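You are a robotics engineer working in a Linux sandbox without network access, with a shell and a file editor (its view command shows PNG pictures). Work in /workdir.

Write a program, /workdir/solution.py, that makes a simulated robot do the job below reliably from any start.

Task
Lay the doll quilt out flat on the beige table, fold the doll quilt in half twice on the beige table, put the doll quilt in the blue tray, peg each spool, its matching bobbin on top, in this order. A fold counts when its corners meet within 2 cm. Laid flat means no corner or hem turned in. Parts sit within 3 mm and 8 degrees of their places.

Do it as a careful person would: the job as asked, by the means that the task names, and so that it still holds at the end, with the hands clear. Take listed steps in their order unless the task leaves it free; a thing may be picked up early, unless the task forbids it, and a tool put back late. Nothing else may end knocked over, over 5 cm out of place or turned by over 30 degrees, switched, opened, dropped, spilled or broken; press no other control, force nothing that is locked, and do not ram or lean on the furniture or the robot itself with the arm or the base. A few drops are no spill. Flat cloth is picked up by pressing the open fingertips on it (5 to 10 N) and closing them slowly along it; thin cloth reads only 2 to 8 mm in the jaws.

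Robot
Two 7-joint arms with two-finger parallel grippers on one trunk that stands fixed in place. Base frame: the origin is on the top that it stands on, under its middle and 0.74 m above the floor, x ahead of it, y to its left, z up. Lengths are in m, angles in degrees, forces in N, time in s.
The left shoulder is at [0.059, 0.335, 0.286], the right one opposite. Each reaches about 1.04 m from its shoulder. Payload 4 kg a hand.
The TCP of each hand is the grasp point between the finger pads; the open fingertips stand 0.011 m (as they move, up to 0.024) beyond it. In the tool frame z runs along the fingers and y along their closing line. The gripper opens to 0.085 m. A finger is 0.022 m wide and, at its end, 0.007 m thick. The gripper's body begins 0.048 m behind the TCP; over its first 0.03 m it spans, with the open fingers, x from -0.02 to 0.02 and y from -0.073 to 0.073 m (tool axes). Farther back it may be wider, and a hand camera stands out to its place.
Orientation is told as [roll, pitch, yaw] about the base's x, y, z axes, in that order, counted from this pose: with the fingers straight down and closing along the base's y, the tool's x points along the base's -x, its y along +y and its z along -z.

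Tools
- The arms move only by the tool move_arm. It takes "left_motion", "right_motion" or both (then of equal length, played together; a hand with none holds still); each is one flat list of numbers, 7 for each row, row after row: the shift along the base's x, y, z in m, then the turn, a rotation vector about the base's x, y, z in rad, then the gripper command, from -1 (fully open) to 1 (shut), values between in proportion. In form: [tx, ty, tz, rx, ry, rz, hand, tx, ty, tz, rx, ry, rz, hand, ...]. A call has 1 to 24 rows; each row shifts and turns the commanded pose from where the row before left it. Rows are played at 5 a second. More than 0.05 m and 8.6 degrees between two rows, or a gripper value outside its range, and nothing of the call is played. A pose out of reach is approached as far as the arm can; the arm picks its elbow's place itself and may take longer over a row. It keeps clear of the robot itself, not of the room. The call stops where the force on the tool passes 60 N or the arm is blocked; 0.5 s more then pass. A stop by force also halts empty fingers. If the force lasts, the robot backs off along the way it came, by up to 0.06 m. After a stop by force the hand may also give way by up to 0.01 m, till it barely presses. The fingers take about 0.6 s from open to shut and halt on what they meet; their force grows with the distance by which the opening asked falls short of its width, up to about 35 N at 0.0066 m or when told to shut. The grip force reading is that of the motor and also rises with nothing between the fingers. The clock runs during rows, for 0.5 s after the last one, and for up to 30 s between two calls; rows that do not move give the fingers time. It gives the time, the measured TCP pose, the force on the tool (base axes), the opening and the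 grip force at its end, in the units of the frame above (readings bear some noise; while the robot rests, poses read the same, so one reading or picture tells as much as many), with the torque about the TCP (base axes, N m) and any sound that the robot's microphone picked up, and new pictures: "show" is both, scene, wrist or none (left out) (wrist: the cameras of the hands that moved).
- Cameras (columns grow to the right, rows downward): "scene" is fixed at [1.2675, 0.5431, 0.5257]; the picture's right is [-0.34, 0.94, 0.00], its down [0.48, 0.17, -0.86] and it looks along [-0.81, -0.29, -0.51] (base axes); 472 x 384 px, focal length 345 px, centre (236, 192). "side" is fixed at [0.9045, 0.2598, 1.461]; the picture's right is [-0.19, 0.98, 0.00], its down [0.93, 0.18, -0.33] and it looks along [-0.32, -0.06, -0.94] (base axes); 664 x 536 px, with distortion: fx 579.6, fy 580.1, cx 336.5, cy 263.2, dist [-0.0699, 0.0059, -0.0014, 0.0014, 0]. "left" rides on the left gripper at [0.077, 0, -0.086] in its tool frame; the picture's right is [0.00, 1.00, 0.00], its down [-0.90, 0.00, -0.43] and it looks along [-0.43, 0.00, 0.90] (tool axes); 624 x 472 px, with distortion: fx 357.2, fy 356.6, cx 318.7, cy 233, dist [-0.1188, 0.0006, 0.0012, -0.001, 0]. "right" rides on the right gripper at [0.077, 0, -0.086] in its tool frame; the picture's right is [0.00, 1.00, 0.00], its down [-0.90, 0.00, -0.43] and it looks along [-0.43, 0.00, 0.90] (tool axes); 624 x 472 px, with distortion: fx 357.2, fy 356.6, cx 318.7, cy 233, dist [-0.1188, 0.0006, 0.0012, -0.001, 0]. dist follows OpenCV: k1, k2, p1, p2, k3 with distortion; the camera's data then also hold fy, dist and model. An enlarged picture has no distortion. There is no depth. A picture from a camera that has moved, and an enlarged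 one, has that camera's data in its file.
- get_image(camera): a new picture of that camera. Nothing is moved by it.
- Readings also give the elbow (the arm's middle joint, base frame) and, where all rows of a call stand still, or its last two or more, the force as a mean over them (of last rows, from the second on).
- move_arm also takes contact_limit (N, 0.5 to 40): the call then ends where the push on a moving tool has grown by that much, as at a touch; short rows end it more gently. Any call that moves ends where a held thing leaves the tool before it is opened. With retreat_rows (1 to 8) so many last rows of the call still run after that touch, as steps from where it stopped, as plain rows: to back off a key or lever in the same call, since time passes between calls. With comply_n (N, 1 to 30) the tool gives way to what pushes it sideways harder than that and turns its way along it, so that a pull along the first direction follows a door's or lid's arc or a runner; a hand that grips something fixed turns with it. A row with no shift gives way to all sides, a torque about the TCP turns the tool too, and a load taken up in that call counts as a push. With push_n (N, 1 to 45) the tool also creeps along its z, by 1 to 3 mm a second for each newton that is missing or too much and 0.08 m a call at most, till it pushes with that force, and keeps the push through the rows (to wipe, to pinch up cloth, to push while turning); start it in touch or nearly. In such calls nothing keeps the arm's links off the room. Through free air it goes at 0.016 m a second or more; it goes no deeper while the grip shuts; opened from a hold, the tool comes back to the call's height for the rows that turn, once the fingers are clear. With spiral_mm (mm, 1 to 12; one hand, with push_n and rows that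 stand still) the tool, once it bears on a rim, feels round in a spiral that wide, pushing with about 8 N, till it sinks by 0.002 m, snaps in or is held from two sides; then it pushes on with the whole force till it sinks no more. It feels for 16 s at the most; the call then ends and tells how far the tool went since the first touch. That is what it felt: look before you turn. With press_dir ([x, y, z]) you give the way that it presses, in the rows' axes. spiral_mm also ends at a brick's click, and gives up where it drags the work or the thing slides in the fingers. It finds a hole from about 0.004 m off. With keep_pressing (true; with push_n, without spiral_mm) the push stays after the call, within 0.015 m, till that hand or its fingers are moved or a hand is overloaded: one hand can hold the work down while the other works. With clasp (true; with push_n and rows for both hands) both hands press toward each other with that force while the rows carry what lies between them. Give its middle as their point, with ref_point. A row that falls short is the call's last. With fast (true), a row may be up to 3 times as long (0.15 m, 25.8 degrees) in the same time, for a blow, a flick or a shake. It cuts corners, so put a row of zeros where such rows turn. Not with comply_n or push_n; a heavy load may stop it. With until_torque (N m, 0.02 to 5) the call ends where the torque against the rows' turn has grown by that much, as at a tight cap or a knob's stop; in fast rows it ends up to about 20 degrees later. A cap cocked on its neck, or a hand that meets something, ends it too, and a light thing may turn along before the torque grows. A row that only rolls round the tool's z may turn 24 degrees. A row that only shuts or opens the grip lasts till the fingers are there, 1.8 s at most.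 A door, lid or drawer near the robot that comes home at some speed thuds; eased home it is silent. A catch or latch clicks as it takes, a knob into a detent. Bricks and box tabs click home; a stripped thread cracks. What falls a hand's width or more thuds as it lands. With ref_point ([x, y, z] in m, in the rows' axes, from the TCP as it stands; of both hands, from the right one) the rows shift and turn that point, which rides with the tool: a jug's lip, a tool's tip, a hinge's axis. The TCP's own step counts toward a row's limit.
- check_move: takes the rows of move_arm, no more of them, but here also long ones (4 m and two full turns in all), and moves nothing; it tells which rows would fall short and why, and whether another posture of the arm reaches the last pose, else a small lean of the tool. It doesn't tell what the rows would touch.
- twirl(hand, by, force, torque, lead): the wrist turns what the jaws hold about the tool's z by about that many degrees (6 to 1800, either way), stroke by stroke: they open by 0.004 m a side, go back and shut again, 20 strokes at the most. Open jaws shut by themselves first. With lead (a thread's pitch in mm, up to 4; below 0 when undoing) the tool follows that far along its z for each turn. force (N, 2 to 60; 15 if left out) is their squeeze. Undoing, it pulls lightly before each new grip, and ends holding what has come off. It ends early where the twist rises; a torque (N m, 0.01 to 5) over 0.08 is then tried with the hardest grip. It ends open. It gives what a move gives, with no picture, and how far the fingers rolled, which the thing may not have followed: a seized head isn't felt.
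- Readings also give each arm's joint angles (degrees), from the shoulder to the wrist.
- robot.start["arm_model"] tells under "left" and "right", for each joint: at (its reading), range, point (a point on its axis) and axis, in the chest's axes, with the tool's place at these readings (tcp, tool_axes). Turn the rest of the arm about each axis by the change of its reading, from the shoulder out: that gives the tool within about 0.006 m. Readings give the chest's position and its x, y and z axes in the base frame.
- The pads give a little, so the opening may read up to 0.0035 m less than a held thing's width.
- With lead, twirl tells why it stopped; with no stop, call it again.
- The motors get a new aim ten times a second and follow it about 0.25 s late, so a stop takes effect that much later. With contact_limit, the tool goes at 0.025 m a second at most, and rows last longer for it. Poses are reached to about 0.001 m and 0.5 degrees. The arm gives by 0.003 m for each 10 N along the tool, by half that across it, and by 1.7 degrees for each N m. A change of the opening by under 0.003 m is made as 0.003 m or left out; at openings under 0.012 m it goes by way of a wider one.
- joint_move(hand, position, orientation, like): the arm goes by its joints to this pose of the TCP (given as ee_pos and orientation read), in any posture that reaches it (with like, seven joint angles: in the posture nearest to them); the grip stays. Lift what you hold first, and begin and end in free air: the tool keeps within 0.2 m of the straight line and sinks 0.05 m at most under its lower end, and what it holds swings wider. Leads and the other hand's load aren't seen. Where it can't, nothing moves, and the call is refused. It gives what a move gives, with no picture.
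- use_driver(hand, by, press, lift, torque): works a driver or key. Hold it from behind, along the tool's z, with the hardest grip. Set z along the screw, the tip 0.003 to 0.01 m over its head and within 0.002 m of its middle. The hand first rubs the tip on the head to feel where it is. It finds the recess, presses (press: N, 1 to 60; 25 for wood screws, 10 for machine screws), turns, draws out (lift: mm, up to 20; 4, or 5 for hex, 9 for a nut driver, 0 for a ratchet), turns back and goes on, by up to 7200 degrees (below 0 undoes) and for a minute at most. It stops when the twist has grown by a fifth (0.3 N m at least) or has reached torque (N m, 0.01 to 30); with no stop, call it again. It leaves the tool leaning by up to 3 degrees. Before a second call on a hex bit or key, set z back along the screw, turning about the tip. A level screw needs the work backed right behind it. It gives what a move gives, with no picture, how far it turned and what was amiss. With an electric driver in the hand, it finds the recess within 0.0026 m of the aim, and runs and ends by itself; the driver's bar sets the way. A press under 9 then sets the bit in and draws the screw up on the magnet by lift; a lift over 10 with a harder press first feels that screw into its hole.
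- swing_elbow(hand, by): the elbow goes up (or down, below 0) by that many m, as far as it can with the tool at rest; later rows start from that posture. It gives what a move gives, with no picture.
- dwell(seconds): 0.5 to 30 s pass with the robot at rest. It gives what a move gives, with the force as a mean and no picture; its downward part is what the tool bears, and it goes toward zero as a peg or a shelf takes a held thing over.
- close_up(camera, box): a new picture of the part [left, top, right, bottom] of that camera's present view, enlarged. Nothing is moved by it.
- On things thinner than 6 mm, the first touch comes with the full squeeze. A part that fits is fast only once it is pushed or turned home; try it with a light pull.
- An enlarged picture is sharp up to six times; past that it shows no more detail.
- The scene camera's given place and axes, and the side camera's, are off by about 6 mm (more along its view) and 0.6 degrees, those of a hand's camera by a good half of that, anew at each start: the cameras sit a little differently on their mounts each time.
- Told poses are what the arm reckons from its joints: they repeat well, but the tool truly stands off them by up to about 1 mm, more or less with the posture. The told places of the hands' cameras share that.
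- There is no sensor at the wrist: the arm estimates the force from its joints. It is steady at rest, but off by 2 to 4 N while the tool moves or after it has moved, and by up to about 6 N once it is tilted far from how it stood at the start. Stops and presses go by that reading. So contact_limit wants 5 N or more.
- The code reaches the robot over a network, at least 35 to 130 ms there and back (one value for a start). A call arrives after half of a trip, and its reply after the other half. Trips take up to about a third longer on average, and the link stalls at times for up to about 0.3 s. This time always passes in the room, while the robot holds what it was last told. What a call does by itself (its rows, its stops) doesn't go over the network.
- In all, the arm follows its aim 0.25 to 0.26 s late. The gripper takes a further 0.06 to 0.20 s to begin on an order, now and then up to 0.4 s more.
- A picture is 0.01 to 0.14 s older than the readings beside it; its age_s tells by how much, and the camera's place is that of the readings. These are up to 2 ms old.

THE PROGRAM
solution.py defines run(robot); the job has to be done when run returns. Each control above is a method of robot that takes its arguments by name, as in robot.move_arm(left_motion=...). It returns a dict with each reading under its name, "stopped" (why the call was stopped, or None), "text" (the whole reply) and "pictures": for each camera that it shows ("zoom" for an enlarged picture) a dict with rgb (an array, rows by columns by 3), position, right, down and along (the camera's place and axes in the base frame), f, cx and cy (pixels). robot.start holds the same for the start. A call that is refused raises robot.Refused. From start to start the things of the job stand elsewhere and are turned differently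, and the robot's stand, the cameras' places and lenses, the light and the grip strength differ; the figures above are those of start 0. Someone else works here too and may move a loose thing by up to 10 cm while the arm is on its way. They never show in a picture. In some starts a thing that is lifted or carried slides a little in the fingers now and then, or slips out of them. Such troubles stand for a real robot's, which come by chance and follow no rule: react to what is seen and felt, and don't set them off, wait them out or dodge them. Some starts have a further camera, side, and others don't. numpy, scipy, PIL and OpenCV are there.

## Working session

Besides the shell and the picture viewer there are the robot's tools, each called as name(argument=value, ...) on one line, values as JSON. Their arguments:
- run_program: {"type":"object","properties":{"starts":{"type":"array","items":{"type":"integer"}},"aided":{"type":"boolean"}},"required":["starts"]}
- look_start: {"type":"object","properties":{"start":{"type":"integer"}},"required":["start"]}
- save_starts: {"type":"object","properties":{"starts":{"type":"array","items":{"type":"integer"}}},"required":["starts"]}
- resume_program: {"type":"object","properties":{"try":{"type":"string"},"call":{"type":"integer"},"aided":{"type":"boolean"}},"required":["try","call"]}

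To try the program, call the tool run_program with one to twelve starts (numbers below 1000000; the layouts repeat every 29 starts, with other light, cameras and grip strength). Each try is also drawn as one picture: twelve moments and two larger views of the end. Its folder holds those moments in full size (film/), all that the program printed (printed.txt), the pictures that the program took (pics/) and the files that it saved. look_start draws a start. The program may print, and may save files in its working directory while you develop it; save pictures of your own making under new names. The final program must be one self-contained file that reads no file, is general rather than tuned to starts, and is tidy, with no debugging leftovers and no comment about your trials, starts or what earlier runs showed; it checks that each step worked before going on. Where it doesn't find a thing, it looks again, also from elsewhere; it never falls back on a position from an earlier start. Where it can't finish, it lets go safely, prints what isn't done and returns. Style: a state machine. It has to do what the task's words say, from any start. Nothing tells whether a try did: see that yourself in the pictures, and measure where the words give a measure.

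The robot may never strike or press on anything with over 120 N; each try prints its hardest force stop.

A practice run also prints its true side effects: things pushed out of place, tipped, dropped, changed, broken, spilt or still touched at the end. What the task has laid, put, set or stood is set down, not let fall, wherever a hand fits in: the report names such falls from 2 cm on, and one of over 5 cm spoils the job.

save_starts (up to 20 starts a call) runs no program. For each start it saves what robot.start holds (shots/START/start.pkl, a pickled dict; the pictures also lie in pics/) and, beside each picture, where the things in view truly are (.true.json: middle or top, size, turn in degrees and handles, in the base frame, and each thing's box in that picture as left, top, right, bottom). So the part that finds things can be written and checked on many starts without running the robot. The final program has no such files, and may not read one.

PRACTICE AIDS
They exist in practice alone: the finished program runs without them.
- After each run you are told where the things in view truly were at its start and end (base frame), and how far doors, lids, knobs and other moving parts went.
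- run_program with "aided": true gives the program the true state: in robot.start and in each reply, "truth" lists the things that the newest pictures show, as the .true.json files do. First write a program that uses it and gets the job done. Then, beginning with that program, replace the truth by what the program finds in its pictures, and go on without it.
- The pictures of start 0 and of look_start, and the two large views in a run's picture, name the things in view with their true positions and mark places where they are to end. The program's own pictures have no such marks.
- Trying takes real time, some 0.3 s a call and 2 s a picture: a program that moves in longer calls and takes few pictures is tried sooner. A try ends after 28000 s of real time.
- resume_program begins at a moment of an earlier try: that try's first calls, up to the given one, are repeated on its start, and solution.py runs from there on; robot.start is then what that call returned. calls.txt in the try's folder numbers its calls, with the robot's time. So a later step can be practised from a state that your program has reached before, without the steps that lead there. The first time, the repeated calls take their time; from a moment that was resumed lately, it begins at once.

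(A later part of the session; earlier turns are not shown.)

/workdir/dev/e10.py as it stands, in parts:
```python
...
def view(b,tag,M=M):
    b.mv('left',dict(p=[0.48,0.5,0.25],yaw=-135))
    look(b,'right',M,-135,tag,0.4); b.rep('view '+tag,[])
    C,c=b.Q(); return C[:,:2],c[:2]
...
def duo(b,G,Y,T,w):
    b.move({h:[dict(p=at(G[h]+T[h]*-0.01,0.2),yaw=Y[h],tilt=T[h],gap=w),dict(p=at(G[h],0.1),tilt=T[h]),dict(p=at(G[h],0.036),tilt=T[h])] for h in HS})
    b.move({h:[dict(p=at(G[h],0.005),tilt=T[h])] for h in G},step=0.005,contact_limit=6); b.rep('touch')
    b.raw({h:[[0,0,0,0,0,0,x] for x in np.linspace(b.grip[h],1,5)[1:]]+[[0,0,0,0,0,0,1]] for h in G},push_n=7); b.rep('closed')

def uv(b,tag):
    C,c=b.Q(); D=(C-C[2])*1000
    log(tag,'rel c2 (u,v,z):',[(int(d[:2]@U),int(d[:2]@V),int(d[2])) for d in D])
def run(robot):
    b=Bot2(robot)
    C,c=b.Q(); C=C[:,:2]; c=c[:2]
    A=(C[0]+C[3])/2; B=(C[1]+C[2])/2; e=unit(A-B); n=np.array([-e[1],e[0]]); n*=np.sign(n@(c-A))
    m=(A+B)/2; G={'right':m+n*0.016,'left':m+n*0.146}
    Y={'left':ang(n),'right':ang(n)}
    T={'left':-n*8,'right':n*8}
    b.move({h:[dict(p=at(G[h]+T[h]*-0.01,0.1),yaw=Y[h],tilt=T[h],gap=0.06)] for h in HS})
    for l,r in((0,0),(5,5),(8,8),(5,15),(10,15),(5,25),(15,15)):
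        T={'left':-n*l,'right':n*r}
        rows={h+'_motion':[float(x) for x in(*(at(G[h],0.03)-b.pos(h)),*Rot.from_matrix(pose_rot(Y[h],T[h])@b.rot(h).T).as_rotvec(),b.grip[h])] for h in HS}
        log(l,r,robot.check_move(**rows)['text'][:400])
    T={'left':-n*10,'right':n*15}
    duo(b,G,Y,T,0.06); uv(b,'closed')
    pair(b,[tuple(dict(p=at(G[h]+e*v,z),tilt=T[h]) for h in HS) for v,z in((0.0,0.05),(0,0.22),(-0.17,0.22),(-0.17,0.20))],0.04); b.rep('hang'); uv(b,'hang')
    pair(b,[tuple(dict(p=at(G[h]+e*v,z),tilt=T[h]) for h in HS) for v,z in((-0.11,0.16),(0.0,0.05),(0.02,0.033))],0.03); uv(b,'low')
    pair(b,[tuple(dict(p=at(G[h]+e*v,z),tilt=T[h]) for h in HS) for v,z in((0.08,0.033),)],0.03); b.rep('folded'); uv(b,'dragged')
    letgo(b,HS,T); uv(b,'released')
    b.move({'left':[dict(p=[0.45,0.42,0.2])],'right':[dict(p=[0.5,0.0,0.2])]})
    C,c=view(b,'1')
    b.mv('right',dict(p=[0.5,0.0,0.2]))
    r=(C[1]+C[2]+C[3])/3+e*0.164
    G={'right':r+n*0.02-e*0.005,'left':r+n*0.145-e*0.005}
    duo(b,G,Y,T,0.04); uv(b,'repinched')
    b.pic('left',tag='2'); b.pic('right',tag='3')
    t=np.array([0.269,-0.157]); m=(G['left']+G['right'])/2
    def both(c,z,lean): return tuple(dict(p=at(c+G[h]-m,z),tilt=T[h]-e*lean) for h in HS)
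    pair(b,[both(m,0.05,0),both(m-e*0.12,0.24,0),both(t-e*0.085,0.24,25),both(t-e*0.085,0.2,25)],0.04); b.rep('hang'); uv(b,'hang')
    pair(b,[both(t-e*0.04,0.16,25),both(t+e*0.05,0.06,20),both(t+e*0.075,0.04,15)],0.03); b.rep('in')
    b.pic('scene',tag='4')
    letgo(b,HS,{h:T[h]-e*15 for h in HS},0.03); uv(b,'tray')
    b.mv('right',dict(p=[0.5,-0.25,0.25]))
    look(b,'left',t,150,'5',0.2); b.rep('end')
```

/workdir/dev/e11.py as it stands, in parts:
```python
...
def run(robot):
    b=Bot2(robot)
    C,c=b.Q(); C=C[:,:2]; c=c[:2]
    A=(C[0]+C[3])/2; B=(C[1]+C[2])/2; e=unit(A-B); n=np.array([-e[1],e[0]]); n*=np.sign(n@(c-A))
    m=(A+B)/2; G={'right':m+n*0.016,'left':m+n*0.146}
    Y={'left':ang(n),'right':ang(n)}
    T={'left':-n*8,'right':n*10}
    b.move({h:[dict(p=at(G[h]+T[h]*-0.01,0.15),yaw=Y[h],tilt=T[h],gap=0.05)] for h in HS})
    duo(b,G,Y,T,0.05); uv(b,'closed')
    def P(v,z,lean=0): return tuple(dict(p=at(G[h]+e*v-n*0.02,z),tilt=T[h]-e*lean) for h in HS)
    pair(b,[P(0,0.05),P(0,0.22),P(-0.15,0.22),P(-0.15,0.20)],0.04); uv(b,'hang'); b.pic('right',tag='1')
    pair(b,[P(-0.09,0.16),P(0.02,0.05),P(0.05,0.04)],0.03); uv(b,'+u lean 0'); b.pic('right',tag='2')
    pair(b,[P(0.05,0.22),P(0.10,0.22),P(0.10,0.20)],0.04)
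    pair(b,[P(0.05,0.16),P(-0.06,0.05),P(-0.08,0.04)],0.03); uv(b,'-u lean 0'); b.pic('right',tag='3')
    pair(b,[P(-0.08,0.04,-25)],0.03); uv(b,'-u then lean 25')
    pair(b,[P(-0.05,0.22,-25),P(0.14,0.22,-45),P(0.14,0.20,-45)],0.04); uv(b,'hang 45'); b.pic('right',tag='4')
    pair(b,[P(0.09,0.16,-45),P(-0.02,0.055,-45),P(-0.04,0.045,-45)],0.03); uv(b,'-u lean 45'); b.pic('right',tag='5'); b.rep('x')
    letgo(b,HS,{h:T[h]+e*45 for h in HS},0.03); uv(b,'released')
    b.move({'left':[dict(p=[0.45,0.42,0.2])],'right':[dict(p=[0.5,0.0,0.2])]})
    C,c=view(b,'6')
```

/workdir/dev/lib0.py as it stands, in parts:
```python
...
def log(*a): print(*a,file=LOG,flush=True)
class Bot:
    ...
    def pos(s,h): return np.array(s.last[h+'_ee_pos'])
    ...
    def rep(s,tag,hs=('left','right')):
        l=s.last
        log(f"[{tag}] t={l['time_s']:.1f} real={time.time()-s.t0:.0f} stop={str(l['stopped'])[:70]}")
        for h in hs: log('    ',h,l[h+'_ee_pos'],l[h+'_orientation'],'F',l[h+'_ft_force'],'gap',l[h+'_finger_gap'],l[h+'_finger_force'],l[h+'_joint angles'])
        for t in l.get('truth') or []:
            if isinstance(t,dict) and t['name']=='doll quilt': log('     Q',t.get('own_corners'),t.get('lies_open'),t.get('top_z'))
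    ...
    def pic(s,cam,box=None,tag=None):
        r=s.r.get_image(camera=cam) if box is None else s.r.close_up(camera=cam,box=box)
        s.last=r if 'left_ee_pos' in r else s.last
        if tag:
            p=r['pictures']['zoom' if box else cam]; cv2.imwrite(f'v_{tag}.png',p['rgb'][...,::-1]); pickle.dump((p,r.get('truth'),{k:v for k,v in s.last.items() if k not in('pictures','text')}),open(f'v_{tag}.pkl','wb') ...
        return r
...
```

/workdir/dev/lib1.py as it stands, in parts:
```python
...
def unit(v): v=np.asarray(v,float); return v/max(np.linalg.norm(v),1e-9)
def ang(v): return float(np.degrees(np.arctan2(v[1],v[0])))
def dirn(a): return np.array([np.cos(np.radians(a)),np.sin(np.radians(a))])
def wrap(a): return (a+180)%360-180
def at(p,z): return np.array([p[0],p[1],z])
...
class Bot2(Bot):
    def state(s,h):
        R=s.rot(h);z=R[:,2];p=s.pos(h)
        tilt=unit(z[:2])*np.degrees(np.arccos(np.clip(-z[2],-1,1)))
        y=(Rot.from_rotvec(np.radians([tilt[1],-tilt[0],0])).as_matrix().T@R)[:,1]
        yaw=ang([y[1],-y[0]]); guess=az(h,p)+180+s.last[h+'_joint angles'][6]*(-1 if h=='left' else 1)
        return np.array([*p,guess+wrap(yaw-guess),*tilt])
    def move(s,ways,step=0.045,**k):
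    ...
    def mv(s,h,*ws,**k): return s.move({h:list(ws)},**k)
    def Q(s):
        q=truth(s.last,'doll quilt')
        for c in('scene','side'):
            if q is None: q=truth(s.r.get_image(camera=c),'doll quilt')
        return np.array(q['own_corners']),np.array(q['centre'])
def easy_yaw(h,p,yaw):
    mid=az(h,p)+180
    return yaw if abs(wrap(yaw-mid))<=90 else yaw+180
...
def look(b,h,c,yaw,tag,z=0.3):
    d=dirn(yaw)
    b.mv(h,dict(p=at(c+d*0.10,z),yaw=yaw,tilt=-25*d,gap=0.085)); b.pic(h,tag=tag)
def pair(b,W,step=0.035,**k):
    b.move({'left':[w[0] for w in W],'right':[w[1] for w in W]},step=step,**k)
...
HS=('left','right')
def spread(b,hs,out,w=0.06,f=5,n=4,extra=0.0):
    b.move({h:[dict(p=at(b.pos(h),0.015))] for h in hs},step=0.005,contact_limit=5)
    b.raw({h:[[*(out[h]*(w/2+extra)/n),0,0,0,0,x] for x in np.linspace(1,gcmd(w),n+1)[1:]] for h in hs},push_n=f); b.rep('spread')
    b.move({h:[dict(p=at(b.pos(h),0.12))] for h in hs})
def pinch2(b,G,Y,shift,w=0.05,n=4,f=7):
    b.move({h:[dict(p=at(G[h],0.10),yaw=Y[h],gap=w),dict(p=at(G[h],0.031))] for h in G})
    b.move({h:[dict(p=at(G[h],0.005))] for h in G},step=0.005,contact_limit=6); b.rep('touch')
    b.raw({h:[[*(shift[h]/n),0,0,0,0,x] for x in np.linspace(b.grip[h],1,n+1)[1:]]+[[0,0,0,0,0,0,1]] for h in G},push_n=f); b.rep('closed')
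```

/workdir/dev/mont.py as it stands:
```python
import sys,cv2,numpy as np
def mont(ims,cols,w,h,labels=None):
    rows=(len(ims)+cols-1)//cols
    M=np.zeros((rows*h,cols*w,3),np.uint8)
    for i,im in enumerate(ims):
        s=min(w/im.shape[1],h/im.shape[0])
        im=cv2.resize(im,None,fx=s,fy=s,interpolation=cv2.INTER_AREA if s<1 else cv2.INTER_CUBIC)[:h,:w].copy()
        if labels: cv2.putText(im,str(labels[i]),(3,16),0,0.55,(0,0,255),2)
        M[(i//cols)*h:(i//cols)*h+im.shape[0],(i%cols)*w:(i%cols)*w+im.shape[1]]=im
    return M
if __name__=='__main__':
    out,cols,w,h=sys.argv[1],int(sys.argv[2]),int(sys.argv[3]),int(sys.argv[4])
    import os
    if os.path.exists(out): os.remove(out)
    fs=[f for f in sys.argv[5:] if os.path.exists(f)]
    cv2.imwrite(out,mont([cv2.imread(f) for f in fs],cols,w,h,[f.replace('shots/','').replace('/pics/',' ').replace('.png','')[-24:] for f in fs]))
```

View /workdir/view/a.png

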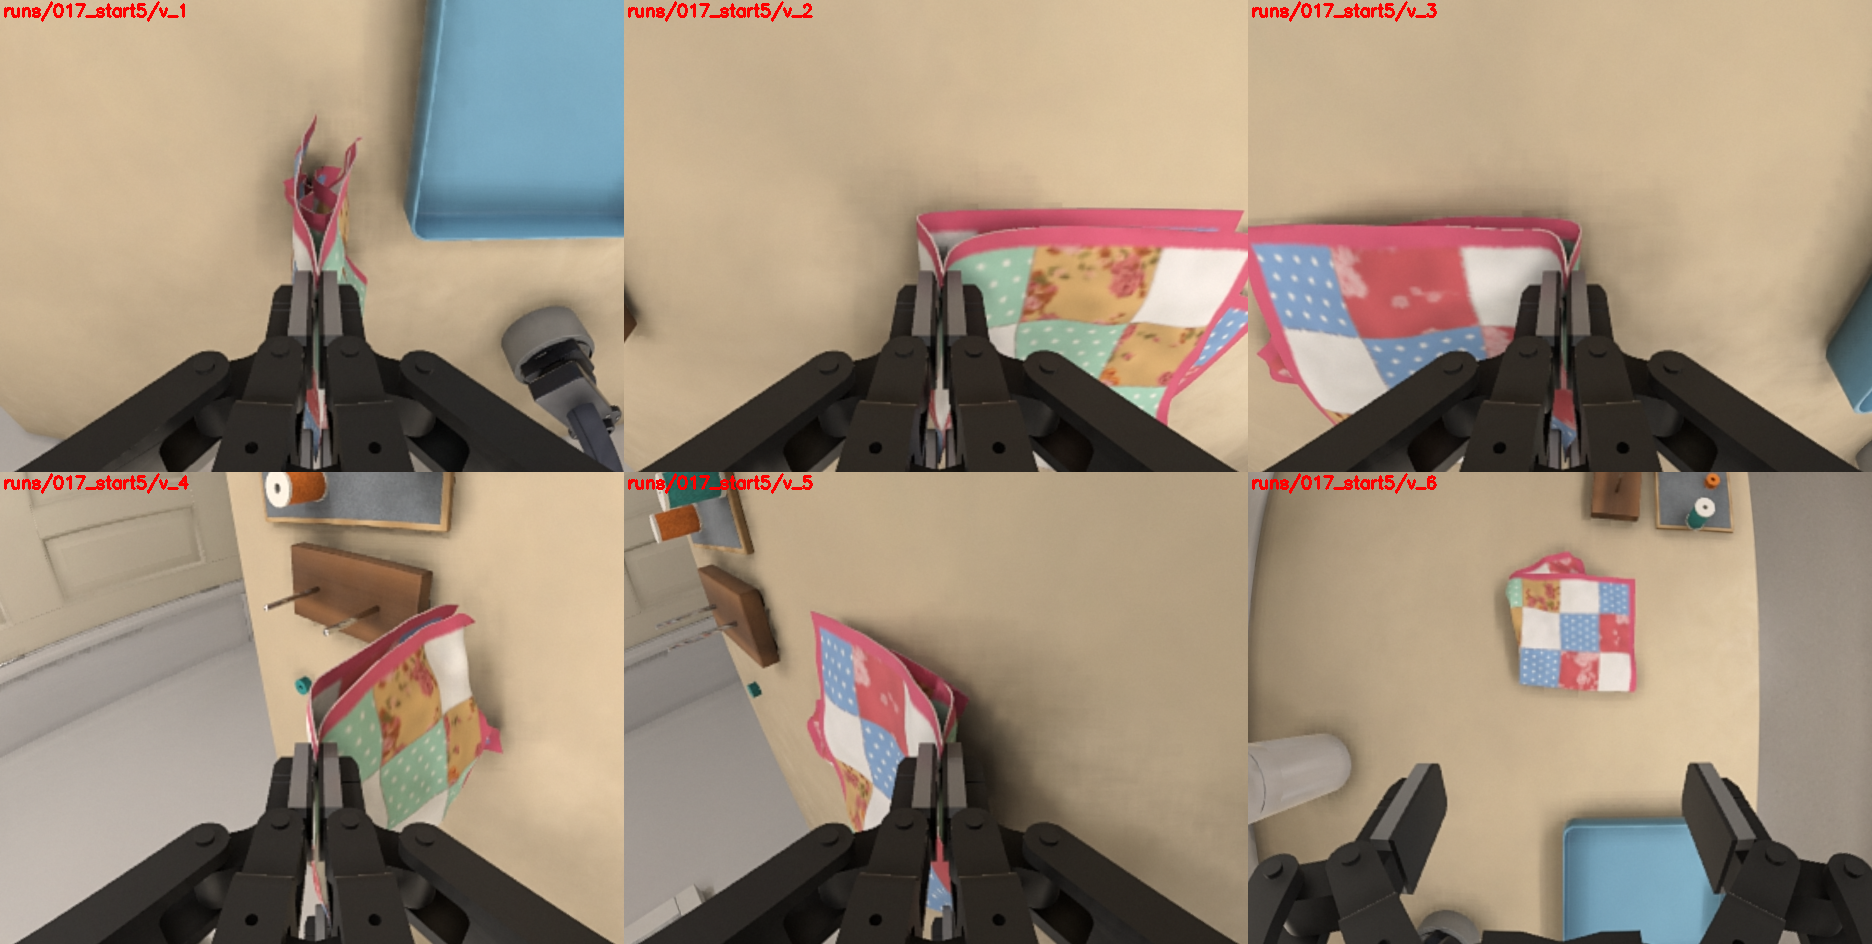

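```bash
cd /workdir; sed -i 's/gap=0.05)\] for h in HS})$/gap=0.08)] for h in HS})/; s/duo(b,G,Y,T,0.05); uv/duo(b,G,Y,T,0.08); uv/' dev/e11.py; python3 - <<'E'
s=open('/workdir/dev/e11.py').read()
s=s.replace("P(-0.15,0.20)","P(-0.15,0.19)").replace("P(-0.09,0.16),P(0.02,0.05)","P(-0.09,0.145),P(0.01,0.05)").replace("P(0.05,0.16),P(-0.06,0.05)","P(0.05,0.145),P(-0.05,0.05)").replace("P(0.09,0.16,-45),P(-0.02,0.055,-45),P(-0.04,0.045,-45)","P(0.09,0.145,-35),P(-0.01,0.055,-35),P(-0.04,0.045,-35)").replace("-45","-35").replace("e*45","e*35")
open('/workdir/dev/e11.py','w').write(s)
E
grep -n "0.08" dev/e11.py | head; cat dev/lib0.py dev/lib1.py dev/e11.py > solution.py
```

```text
25:    b.move({h:[dict(p=at(G[h]+T[h]*-0.01,0.15),yaw=Y[h],tilt=T[h],gap=0.08)] for h in HS})
26:    duo(b,G,Y,T,0.08); uv(b,'closed')
31:    pair(b,[P(0.05,0.145),P(-0.05,0.05),P(-0.08,0.04)],0.03); uv(b,'-u lean 0'); b.pic('right',tag='3')
32:    pair(b,[P(-0.08,0.04,-25)],0.03); uv(b,'-u then lean 25')
```

resume_program(try="runs/013_start5", call=36, aided=true)

```text
start 5: the program ran to its end; ended at 138 s after 21 calls; force stops 0; side effects: none; picture: runs/018_start5/film.png
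truly, at the start (base frame, m): doll quilt middle [0.518, 0.475, 0.017], its own corners [[0.559, 0.481, 0.001], [0.547, 0.397, 0.001], [0.402, 0.548, 0.001], [0.576, 0.619, 0.002]], 29% lying open; beige table top [0.172, 0.082, 0.0], turned 45.0 degrees; basket top [0.269, -0.157, 0.004], turned 45.0 degrees; peg stand middle [0.685, 0.319, 0.042], turned 40.0 degrees; teal quilting spool middle [0.717, 0.188, 0.03], turned 56.0 degrees; teal bobbin middle [0.655, 0.472, 0.006], turned 141.0 degrees; orange quilting spool middle [0.776, 0.282, 0.03], turned 45.0 degrees; orange bobbin middle [0.784, 0.214, 0.014], turned 45.0 degrees; blue tray middle [0.269, -0.157, 0.02], turned 45.0 degrees
truly, at the end (base frame, m): doll quilt middle [0.461, 0.176, 0.004], its own corners [[0.578, 0.173, 0.002], [0.564, 0.168, 0.001], [0.576, 0.191, 0.001], [0.571, 0.166, 0.002]], 27% lying open; beige table top [0.172, 0.082, 0.0], turned 45.0 degrees; basket top [0.269, -0.157, 0.004], turned 45.0 degrees; peg stand middle [0.685, 0.319, 0.042], turned 40.0 degrees; teal quilting spool middle [0.717, 0.188, 0.03], turned 56.0 degrees; teal bobbin middle [0.655, 0.472, 0.006], turned 141.0 degrees; orange quilting spool middle [0.776, 0.282, 0.03], turned 45.0 degrees; orange bobbin middle [0.784, 0.214, 0.014], turned 45.0 degrees
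```

```bash
cd /workdir; d=$(ls -d runs/*_start* | tail -1); grep -v ' Q ' $d/log.txt | cut -c1-170; python3 dev/mont.py view/a.png 3 624 472 $d/v_{1,2,3,4,5,6}.png
```

```text
[touch] t=94.2 real=10 stop=stopped in row 7 (left hand): the force on the tool changed by as much
     left [0.3836, 0.2237, 0.0151] [0.2, 7.8, 134.3] F [0.6, -0.7, 0.4] gap 0.0802 0.3 [8.3, 35.6, -7.8, 133.2, 4.0, 4.9, 27.4]
     right [0.4744, 0.1295, 0.0158] [0.1, -10.1, 134.2] F [1.1, -0.8, 2.7] gap 0.0799 0.6 [44.7, 59.1, 4.1, 66.1, -16.4, 56.4, -79.0]
[closed] t=106.6 real=63 stop=None
     left [0.3826, 0.223, 0.0265] [0.0, 8.3, 134.1] F [-1.1, -0.4, 5.7] gap 0.0037 15.2 [7.6, 33.5, -8.7, 133.5, 4.1, 6.2, 27.3]
     right [0.476, 0.1302, 0.0265] [-0.3, -10.0, 134.4] F [-1.3, -2.1, 7.6] gap 0.0031 11.0 [44.8, 58.1, 4.2, 66.1, -16.3, 56.9, -79.1]
closed rel c2 (u,v,z): [(271, -8, 0), (7, 0, 8), (0, 0, 0), (272, -2, -1)]
hang rel c2 (u,v,z): [(21, -10, 17), (-7, -9, 18), (0, 0, 0), (14, -8, 20)]
+u lean 0 rel c2 (u,v,z): [(41, -18, 0), (13, -6, 9), (0, 0, 0), (24, -4, 0)]
-u lean 0 rel c2 (u,v,z): [(24, -11, 6), (1, -9, -1), (0, 0, 0), (16, -10, 6)]
-u then lean 25 rel c2 (u,v,z): [(26, -9, 6), (0, -9, 0), (0, 0, 0), (18, -9, 5)]
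hang 45 rel c2 (u,v,z): [(29, -15, 19), (-6, -4, 12), (0, 0, 0), (29, -12, 22)]
-u lean 45 rel c2 (u,v,z): [(-11, -14, 1), (-24, -7, 0), (0, 0, 0), (-21, -14, 1)]
[x] t=126.8 real=191 stop=None
     left [0.3679, 0.1807, 0.0457] [-35.1, 7.5, 132.0] F [0.1, 1.7, -2.6] gap 0.0031 13.3 [92.4, 49.4, 49.7, 138.0, 7.3, 2.8, -17.2]
     right [0.4589, 0.0883, 0.0456] [-35.2, -9.4, 137.1] F [2.0, -1.2, 2.2] gap 0.0031 10.3 [16.7, 50.2, -34.2, 114.6, -35.0, -16.7, -41.5]
[released] t=128.6 real=201 stop=None
     left [0.3688, 0.1811, 0.1097] [-34.8, 7.6, 131.9] F [-0.6, 0.1, -4.8] gap 0.0299 0.0 [98.8, 38.1, 59.0, 136.5, 11.6, 14.5, -13.7]
     right [0.459, 0.0883, 0.1109] [-35.7, -9.3, 137.2] F [2.4, -1.8, 3.2] gap 0.0299 0.1 [20.8, 38.8, -27.6, 113.9, -41.5, -5.8, -40.9]
released rel c2 (u,v,z): [(-11, -14, 1), (-24, -7, 0), (0, 0, 0), (-21, -14, 1)]
[view 6] t=137.6 real=212 stop=None
```

View /workdir/view/a.png

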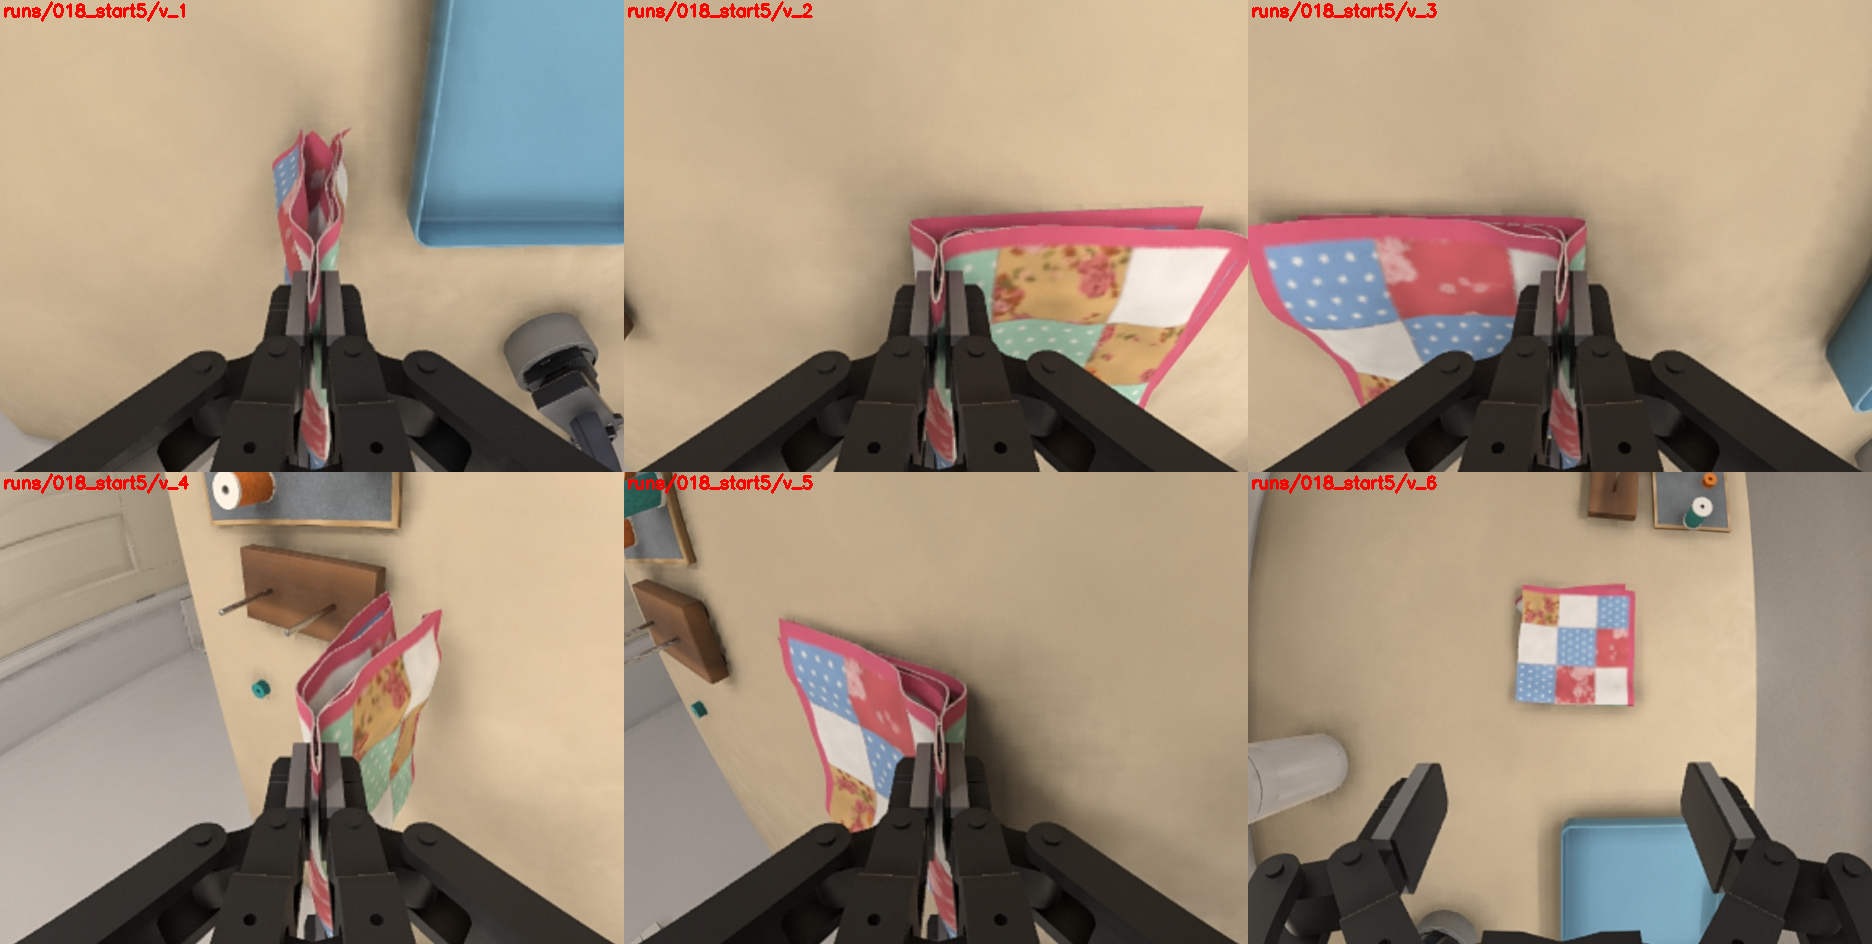

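```bash
cd /workdir; python3 - <<'E'
s=open('dev/e10.py').read()
s=s[:s.index('def run')]+'''
def run(robot):
    b=Bot2(robot)
    C,c=b.Q(); C=C[:,:2]; c=c[:2]
    A=(C[0]+C[3])/2; B=(C[1]+C[2])/2; e=unit(A-B); n=np.array([-e[1],e[0]]); n*=np.sign(n@(c-A))
    m=(A+B)/2; G={'right':m+n*0.018,'left':m+n*0.146}
    Y={'left':ang(n)+180,'right':ang(n)+180}
    T={'left':-n*8,'right':n*10}
    b.move({h:[dict(p=at(G[h]+T[h]*-0.01,0.15),yaw=Y[h],tilt=T[h],gap=0.06)] for h in HS})
    duo(b,G,Y,T,0.06); uv(b,'closed')
    m=(G['left']+G['right'])/2; a0=ang(n)
    def P(c,z,a=45,lean=0):
        n=dirn(a); f=dirn(a-90)
        return dict(p=at(c+n*0.064,z),yaw=a+180,tilt=-n*8-f*lean),dict(p=at(c-n*0.064,z),yaw=a+180,tilt=n*10-f*lean)
    pair(b,[P(m,0.05,a0),P(m,0.22,a0),P(M+V*0.03,0.22,105),P(M+V*0.09,0.22,75),P(M+V*0.14,0.22,45)],0.04); uv(b,'hang'); b.rep('hang')
    pair(b,[P(M+V*0.14,0.19,45,35),P(M+V*0.09,0.15,45,35),P(M+V*0.0,0.065,45,35),P(M-V*0.03,0.055,45,35)],0.03); uv(b,'drag'); b.pic('right',tag='1'); b.rep('x')
    pair(b,[P(M-V*0.04,0.04,45,35)],0.03); uv(b,'low')
    T={h:P(M,0,45,35)[i]['tilt'] for i,h in enumerate(HS)}
    b.move({h:[dict(gap=0.03,tilt=T[h]),dict(tilt=T[h]),dict(tilt=T[h]),dict(p=at(b.pos(h)[:2]-V*0.05,0.07),tilt=T[h]),dict(p=at(b.pos(h)[:2]-V*0.06,0.15),tilt=T[h])] for h in HS}); uv(b,'released')
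    b.move({'left':[dict(p=[0.55,0.35,0.2])],'right':[dict(p=[0.4,0.0,0.2])]})
    C,c=view(b,'2')
    b.mv('right',dict(p=[0.5,-0.3,0.25]))
    k=C.mean(0); d=unit(c-k); g=k+d*0.06
    pinch2(b,{'left':g},{'left':easy_yaw('left',g,ang(d)-90)},{'left':d*0.0},w=0.08); uv(b,'pinched'); b.pic('left',tag='3')
    t=np.array([0.269,-0.157]); y=b.state('left')[3]
    o=min((dirn(a) for a in(0,90,180,270)),key=lambda o:o@d); y2=y+wrap(ang(o)-ang(-d)); log('turn',y,y2)
    b.mv('left',dict(p=at(g,0.05)),dict(p=at(g+d*0.05,0.26)),dict(p=at(t-o*0.10,0.26),yaw=y2),dict(p=at(t-o*0.10,0.20)),dict(p=at(t-o*0.05,0.14)),dict(p=at(t+o*0.04,0.07)),dict(p=at(t+o*0.025,0.042)),step=0.03); b.rep('in',['left']); uv(b,'in')
    b.pic('left',tag='4')
    spread(b,['left'],{'left':o},w=0.07); uv(b,'tray')
    look(b,'left',t,150,'5',0.2); b.rep('end')
'''
open('dev/e12.py','w').write(s)
E
cat dev/lib0.py dev/lib1.py dev/e12.py > solution.py
```

```text
(no output)
```

resume_program(try="runs/013_start5", call=36, aided=true)

```text
start 5: the program ran to its end; ended at 151 s after 26 calls; force stops 0; side effects: none; picture: runs/019_start5/film.png
truly, at the start (base frame, m): doll quilt middle [0.518, 0.475, 0.017], its own corners [[0.559, 0.481, 0.001], [0.547, 0.397, 0.001], [0.402, 0.548, 0.001], [0.576, 0.619, 0.002]], 29% lying open; beige table top [0.172, 0.082, 0.0], turned 45.0 degrees; basket top [0.269, -0.157, 0.004], turned 45.0 degrees; peg stand middle [0.685, 0.319, 0.042], turned 40.0 degrees; teal quilting spool middle [0.717, 0.188, 0.03], turned 56.0 degrees; teal bobbin middle [0.655, 0.472, 0.006], turned 141.0 degrees; orange quilting spool middle [0.776, 0.282, 0.03], turned 45.0 degrees; orange bobbin middle [0.784, 0.214, 0.014], turned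 45.0 degrees; blue tray middle [0.269, -0.157, 0.02], turned 45.0 degrees
truly, at the end (base frame, m): doll quilt middle [0.265, -0.161, 0.014], its own corners [[0.219, -0.242, 0.01], [0.183, -0.157, 0.013], [0.195, -0.148, 0.005], [0.218, -0.143, 0.005]], 22% lying open; beige table top [0.172, 0.082, 0.0], turned 45.0 degrees; basket top [0.269, -0.157, 0.004], turned 45.0 degrees; peg stand middle [0.685, 0.319, 0.042], turned 40.0 degrees; teal quilting spool middle [0.717, 0.188, 0.03], turned 56.0 degrees; teal bobbin middle [0.655, 0.472, 0.006], turned 141.0 degrees; orange quilting spool middle [0.776, 0.282, 0.03], turned 45.0 degrees; orange bobbin middle [0.784, 0.214, 0.014], turned 45.0 degrees; blue tray middle [0.269, -0.157, 0.02], turned 45.0 degrees
```

```bash
cd /workdir; d=$(ls -d runs/*_start* | tail -1); grep -v ' Q ' $d/log.txt | cut -c1-170; python3 dev/mont.py view/a.png 3 624 472 $d/v_{1,2,3,4,5,6}.png
```

```text
[touch] t=93.4 real=8 stop=stopped in row 5 (left hand): the force on the tool changed by as much
     left [0.3836, 0.2236, 0.0212] [-0.1, -7.9, -45.8] F [-0.2, -1.8, -1.2] gap 0.0605 0.0 [12.7, 34.1, -1.9, 133.4, -28.5, 6.7, -120.2]
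     right [0.4717, 0.1319, 0.022] [0.1, 9.9, -45.7] F [0.8, -2.1, 3.5] gap 0.0598 0.0 [31.1, 61.8, -27.3, 65.7, 16.9, 56.4, 80.1]
[closed] t=101.2 real=35 stop=None
     left [0.385, 0.2232, 0.0262] [0.1, -8.5, -45.9] F [1.3, -2.2, 7.5] gap 0.0024 43.5 [12.5, 33.2, -2.0, 133.5, -28.6, 6.9, -119.9]
     right [0.4719, 0.1332, 0.0273] [0.2, 10.1, -45.6] F [0.0, -0.7, 7.3] gap 0.0068 15.6 [31.0, 61.5, -27.6, 65.3, 16.6, 57.0, 80.3]
closed rel c2 (u,v,z): [(301, 3, 0), (5, 0, 8), (0, 0, 0), (298, 4, -1)]
hang rel c2 (u,v,z): [(15, -21, 0), (-1, 4, 9), (0, 0, 0), (19, -18, -4)]
[hang] t=105.5 real=56 stop=None
     left [0.3849, 0.3245, 0.2158] [-0.3, -7.8, -135.0] F [0.4, -2.1, -2.7] gap 0.0024 44.5 [7.9, 12.9, 14.3, 110.9, -8.7, 63.2, -34.3]
     right [0.2962, 0.2324, 0.2179] [-0.3, 9.9, -135.0] F [0.4, -1.4, -0.2] gap 0.0044 5.0 [66.7, 38.4, -4.4, 69.0, 7.5, 63.7, -27.7]
drag rel c2 (u,v,z): [(18, -9, 0), (-1, -8, 9), (0, 0, 0), (20, 0, 0)]
[x] t=109.2 real=77 stop=None
     left [0.5059, 0.2036, 0.0546] [-34.9, -7.1, -133.0] F [-3.4, 2.3, -2.4] gap 0.0024 43.6 [25.6, 62.9, 12.0, 60.7, -1.4, 91.5, -61.2]
     right [0.4152, 0.1129, 0.0543] [-35.1, 9.3, -138.0] F [0.8, -1.4, 4.3] gap 0.0044 4.8 [14.6, 56.3, -31.1, 88.9, -17.5, 37.8, 26.1]
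low rel c2 (u,v,z): [(17, -7, 0), (0, -8, 9), (0, 0, 0), (20, 0, 0)]
released rel c2 (u,v,z): [(17, -7, 0), (0, -9, 9), (0, 0, 0), (19, 0, 0)]
[view 2] t=118.1 real=95 stop=None
[touch] t=128.2 real=107 stop=stopped in row 6 (left hand): the force on the tool changed by as much
     left [0.3593, 0.2049, 0.0156] [0.2, -0.2, 88.7] F [0.7, -0.4, 1.2] gap 0.0802 0.9 [13.9, 36.3, -11.7, 129.1, 24.8, 16.9, 44.1]
     right [0.5, -0.2999, 0.2506] [0.1, 0.0, -135.3] F [-0.3, -1.9, 3.2] gap 0.0847 0.0 [2.5, 20.9, -1.8, 91.3, 0.8, 67.7, 40.2]
[closed] t=136.4 real=145 stop=None
     left [0.3602, 0.2039, 0.0269] [-0.1, 0.0, 88.7] F [-1.6, -1.2, 6.8] gap 0.0044 13.7 [12.7, 34.5, -13.3, 129.0, 24.1, 18.6, 44.6]
     right [0.5, -0.2999, 0.2506] [0.1, 0.0, -135.3] F [-0.3, -2.0, 3.0] gap 0.0847 0.1 [2.5, 20.9, -1.8, 91.3, 0.8, 67.7, 40.2]
pinched rel c2 (u,v,z): [(12, -10, -1), (-4, -8, 9), (0, 0, 0), (18, -2, 0)]
turn 88.70000000000002 89.99606349801712
[in] t=144.5 real=190 stop=None
     left [0.2433, -0.156, 0.0395] [0.2, -0.1, 89.8] F [-2.1, -0.3, -0.7] gap 0.0041 13.3 [55.8, 48.8, -22.5, 89.7, 23.3, 46.3, 2.5]
in rel c2 (u,v,z): [(-62, -67, 4), (-11, -2, 6), (0, 0, 0), (14, -6, -1)]
[spread] t=147.4 real=204 stop=None
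     left [0.2075, -0.1563, 0.0309] [-0.2, -0.2, 90.0] F [1.6, -0.2, -0.9] gap 0.07 0.1 [60.2, 48.5, -21.4, 92.4, 23.5, 43.8, -2.2]
     right [0.5, -0.2999, 0.2505] [0.1, 0.0, -135.3] F [-0.3, -1.8, 3.1] gap 0.0847 0.0 [2.5, 20.9, -1.8, 91.3, 0.8, 67.7, 40.2]
tray rel c2 (u,v,z): [(-49, -83, 5), (-14, 2, 8), (0, 0, 0), (19, -12, 0)]
[end] t=151.0 real=210 stop=None
     left [0.183, -0.1073, 0.2006] [0.2, 24.4, 150.1] F [1.6, -1.9, -4.0] gap 0.0853 0.0 [88.8, 18.3, 1.2, 111.7, 31.5, 40.7, -80.3]
     right [0.4999, -0.2999, 0.2505] [0.1, 0.0, -135.3] F [-0.2, -1.9, 3.1] gap 0.0847 0.0 [2.5, 20.9, -1.8, 91.3, 0.8, 67.7, 40.2]
```

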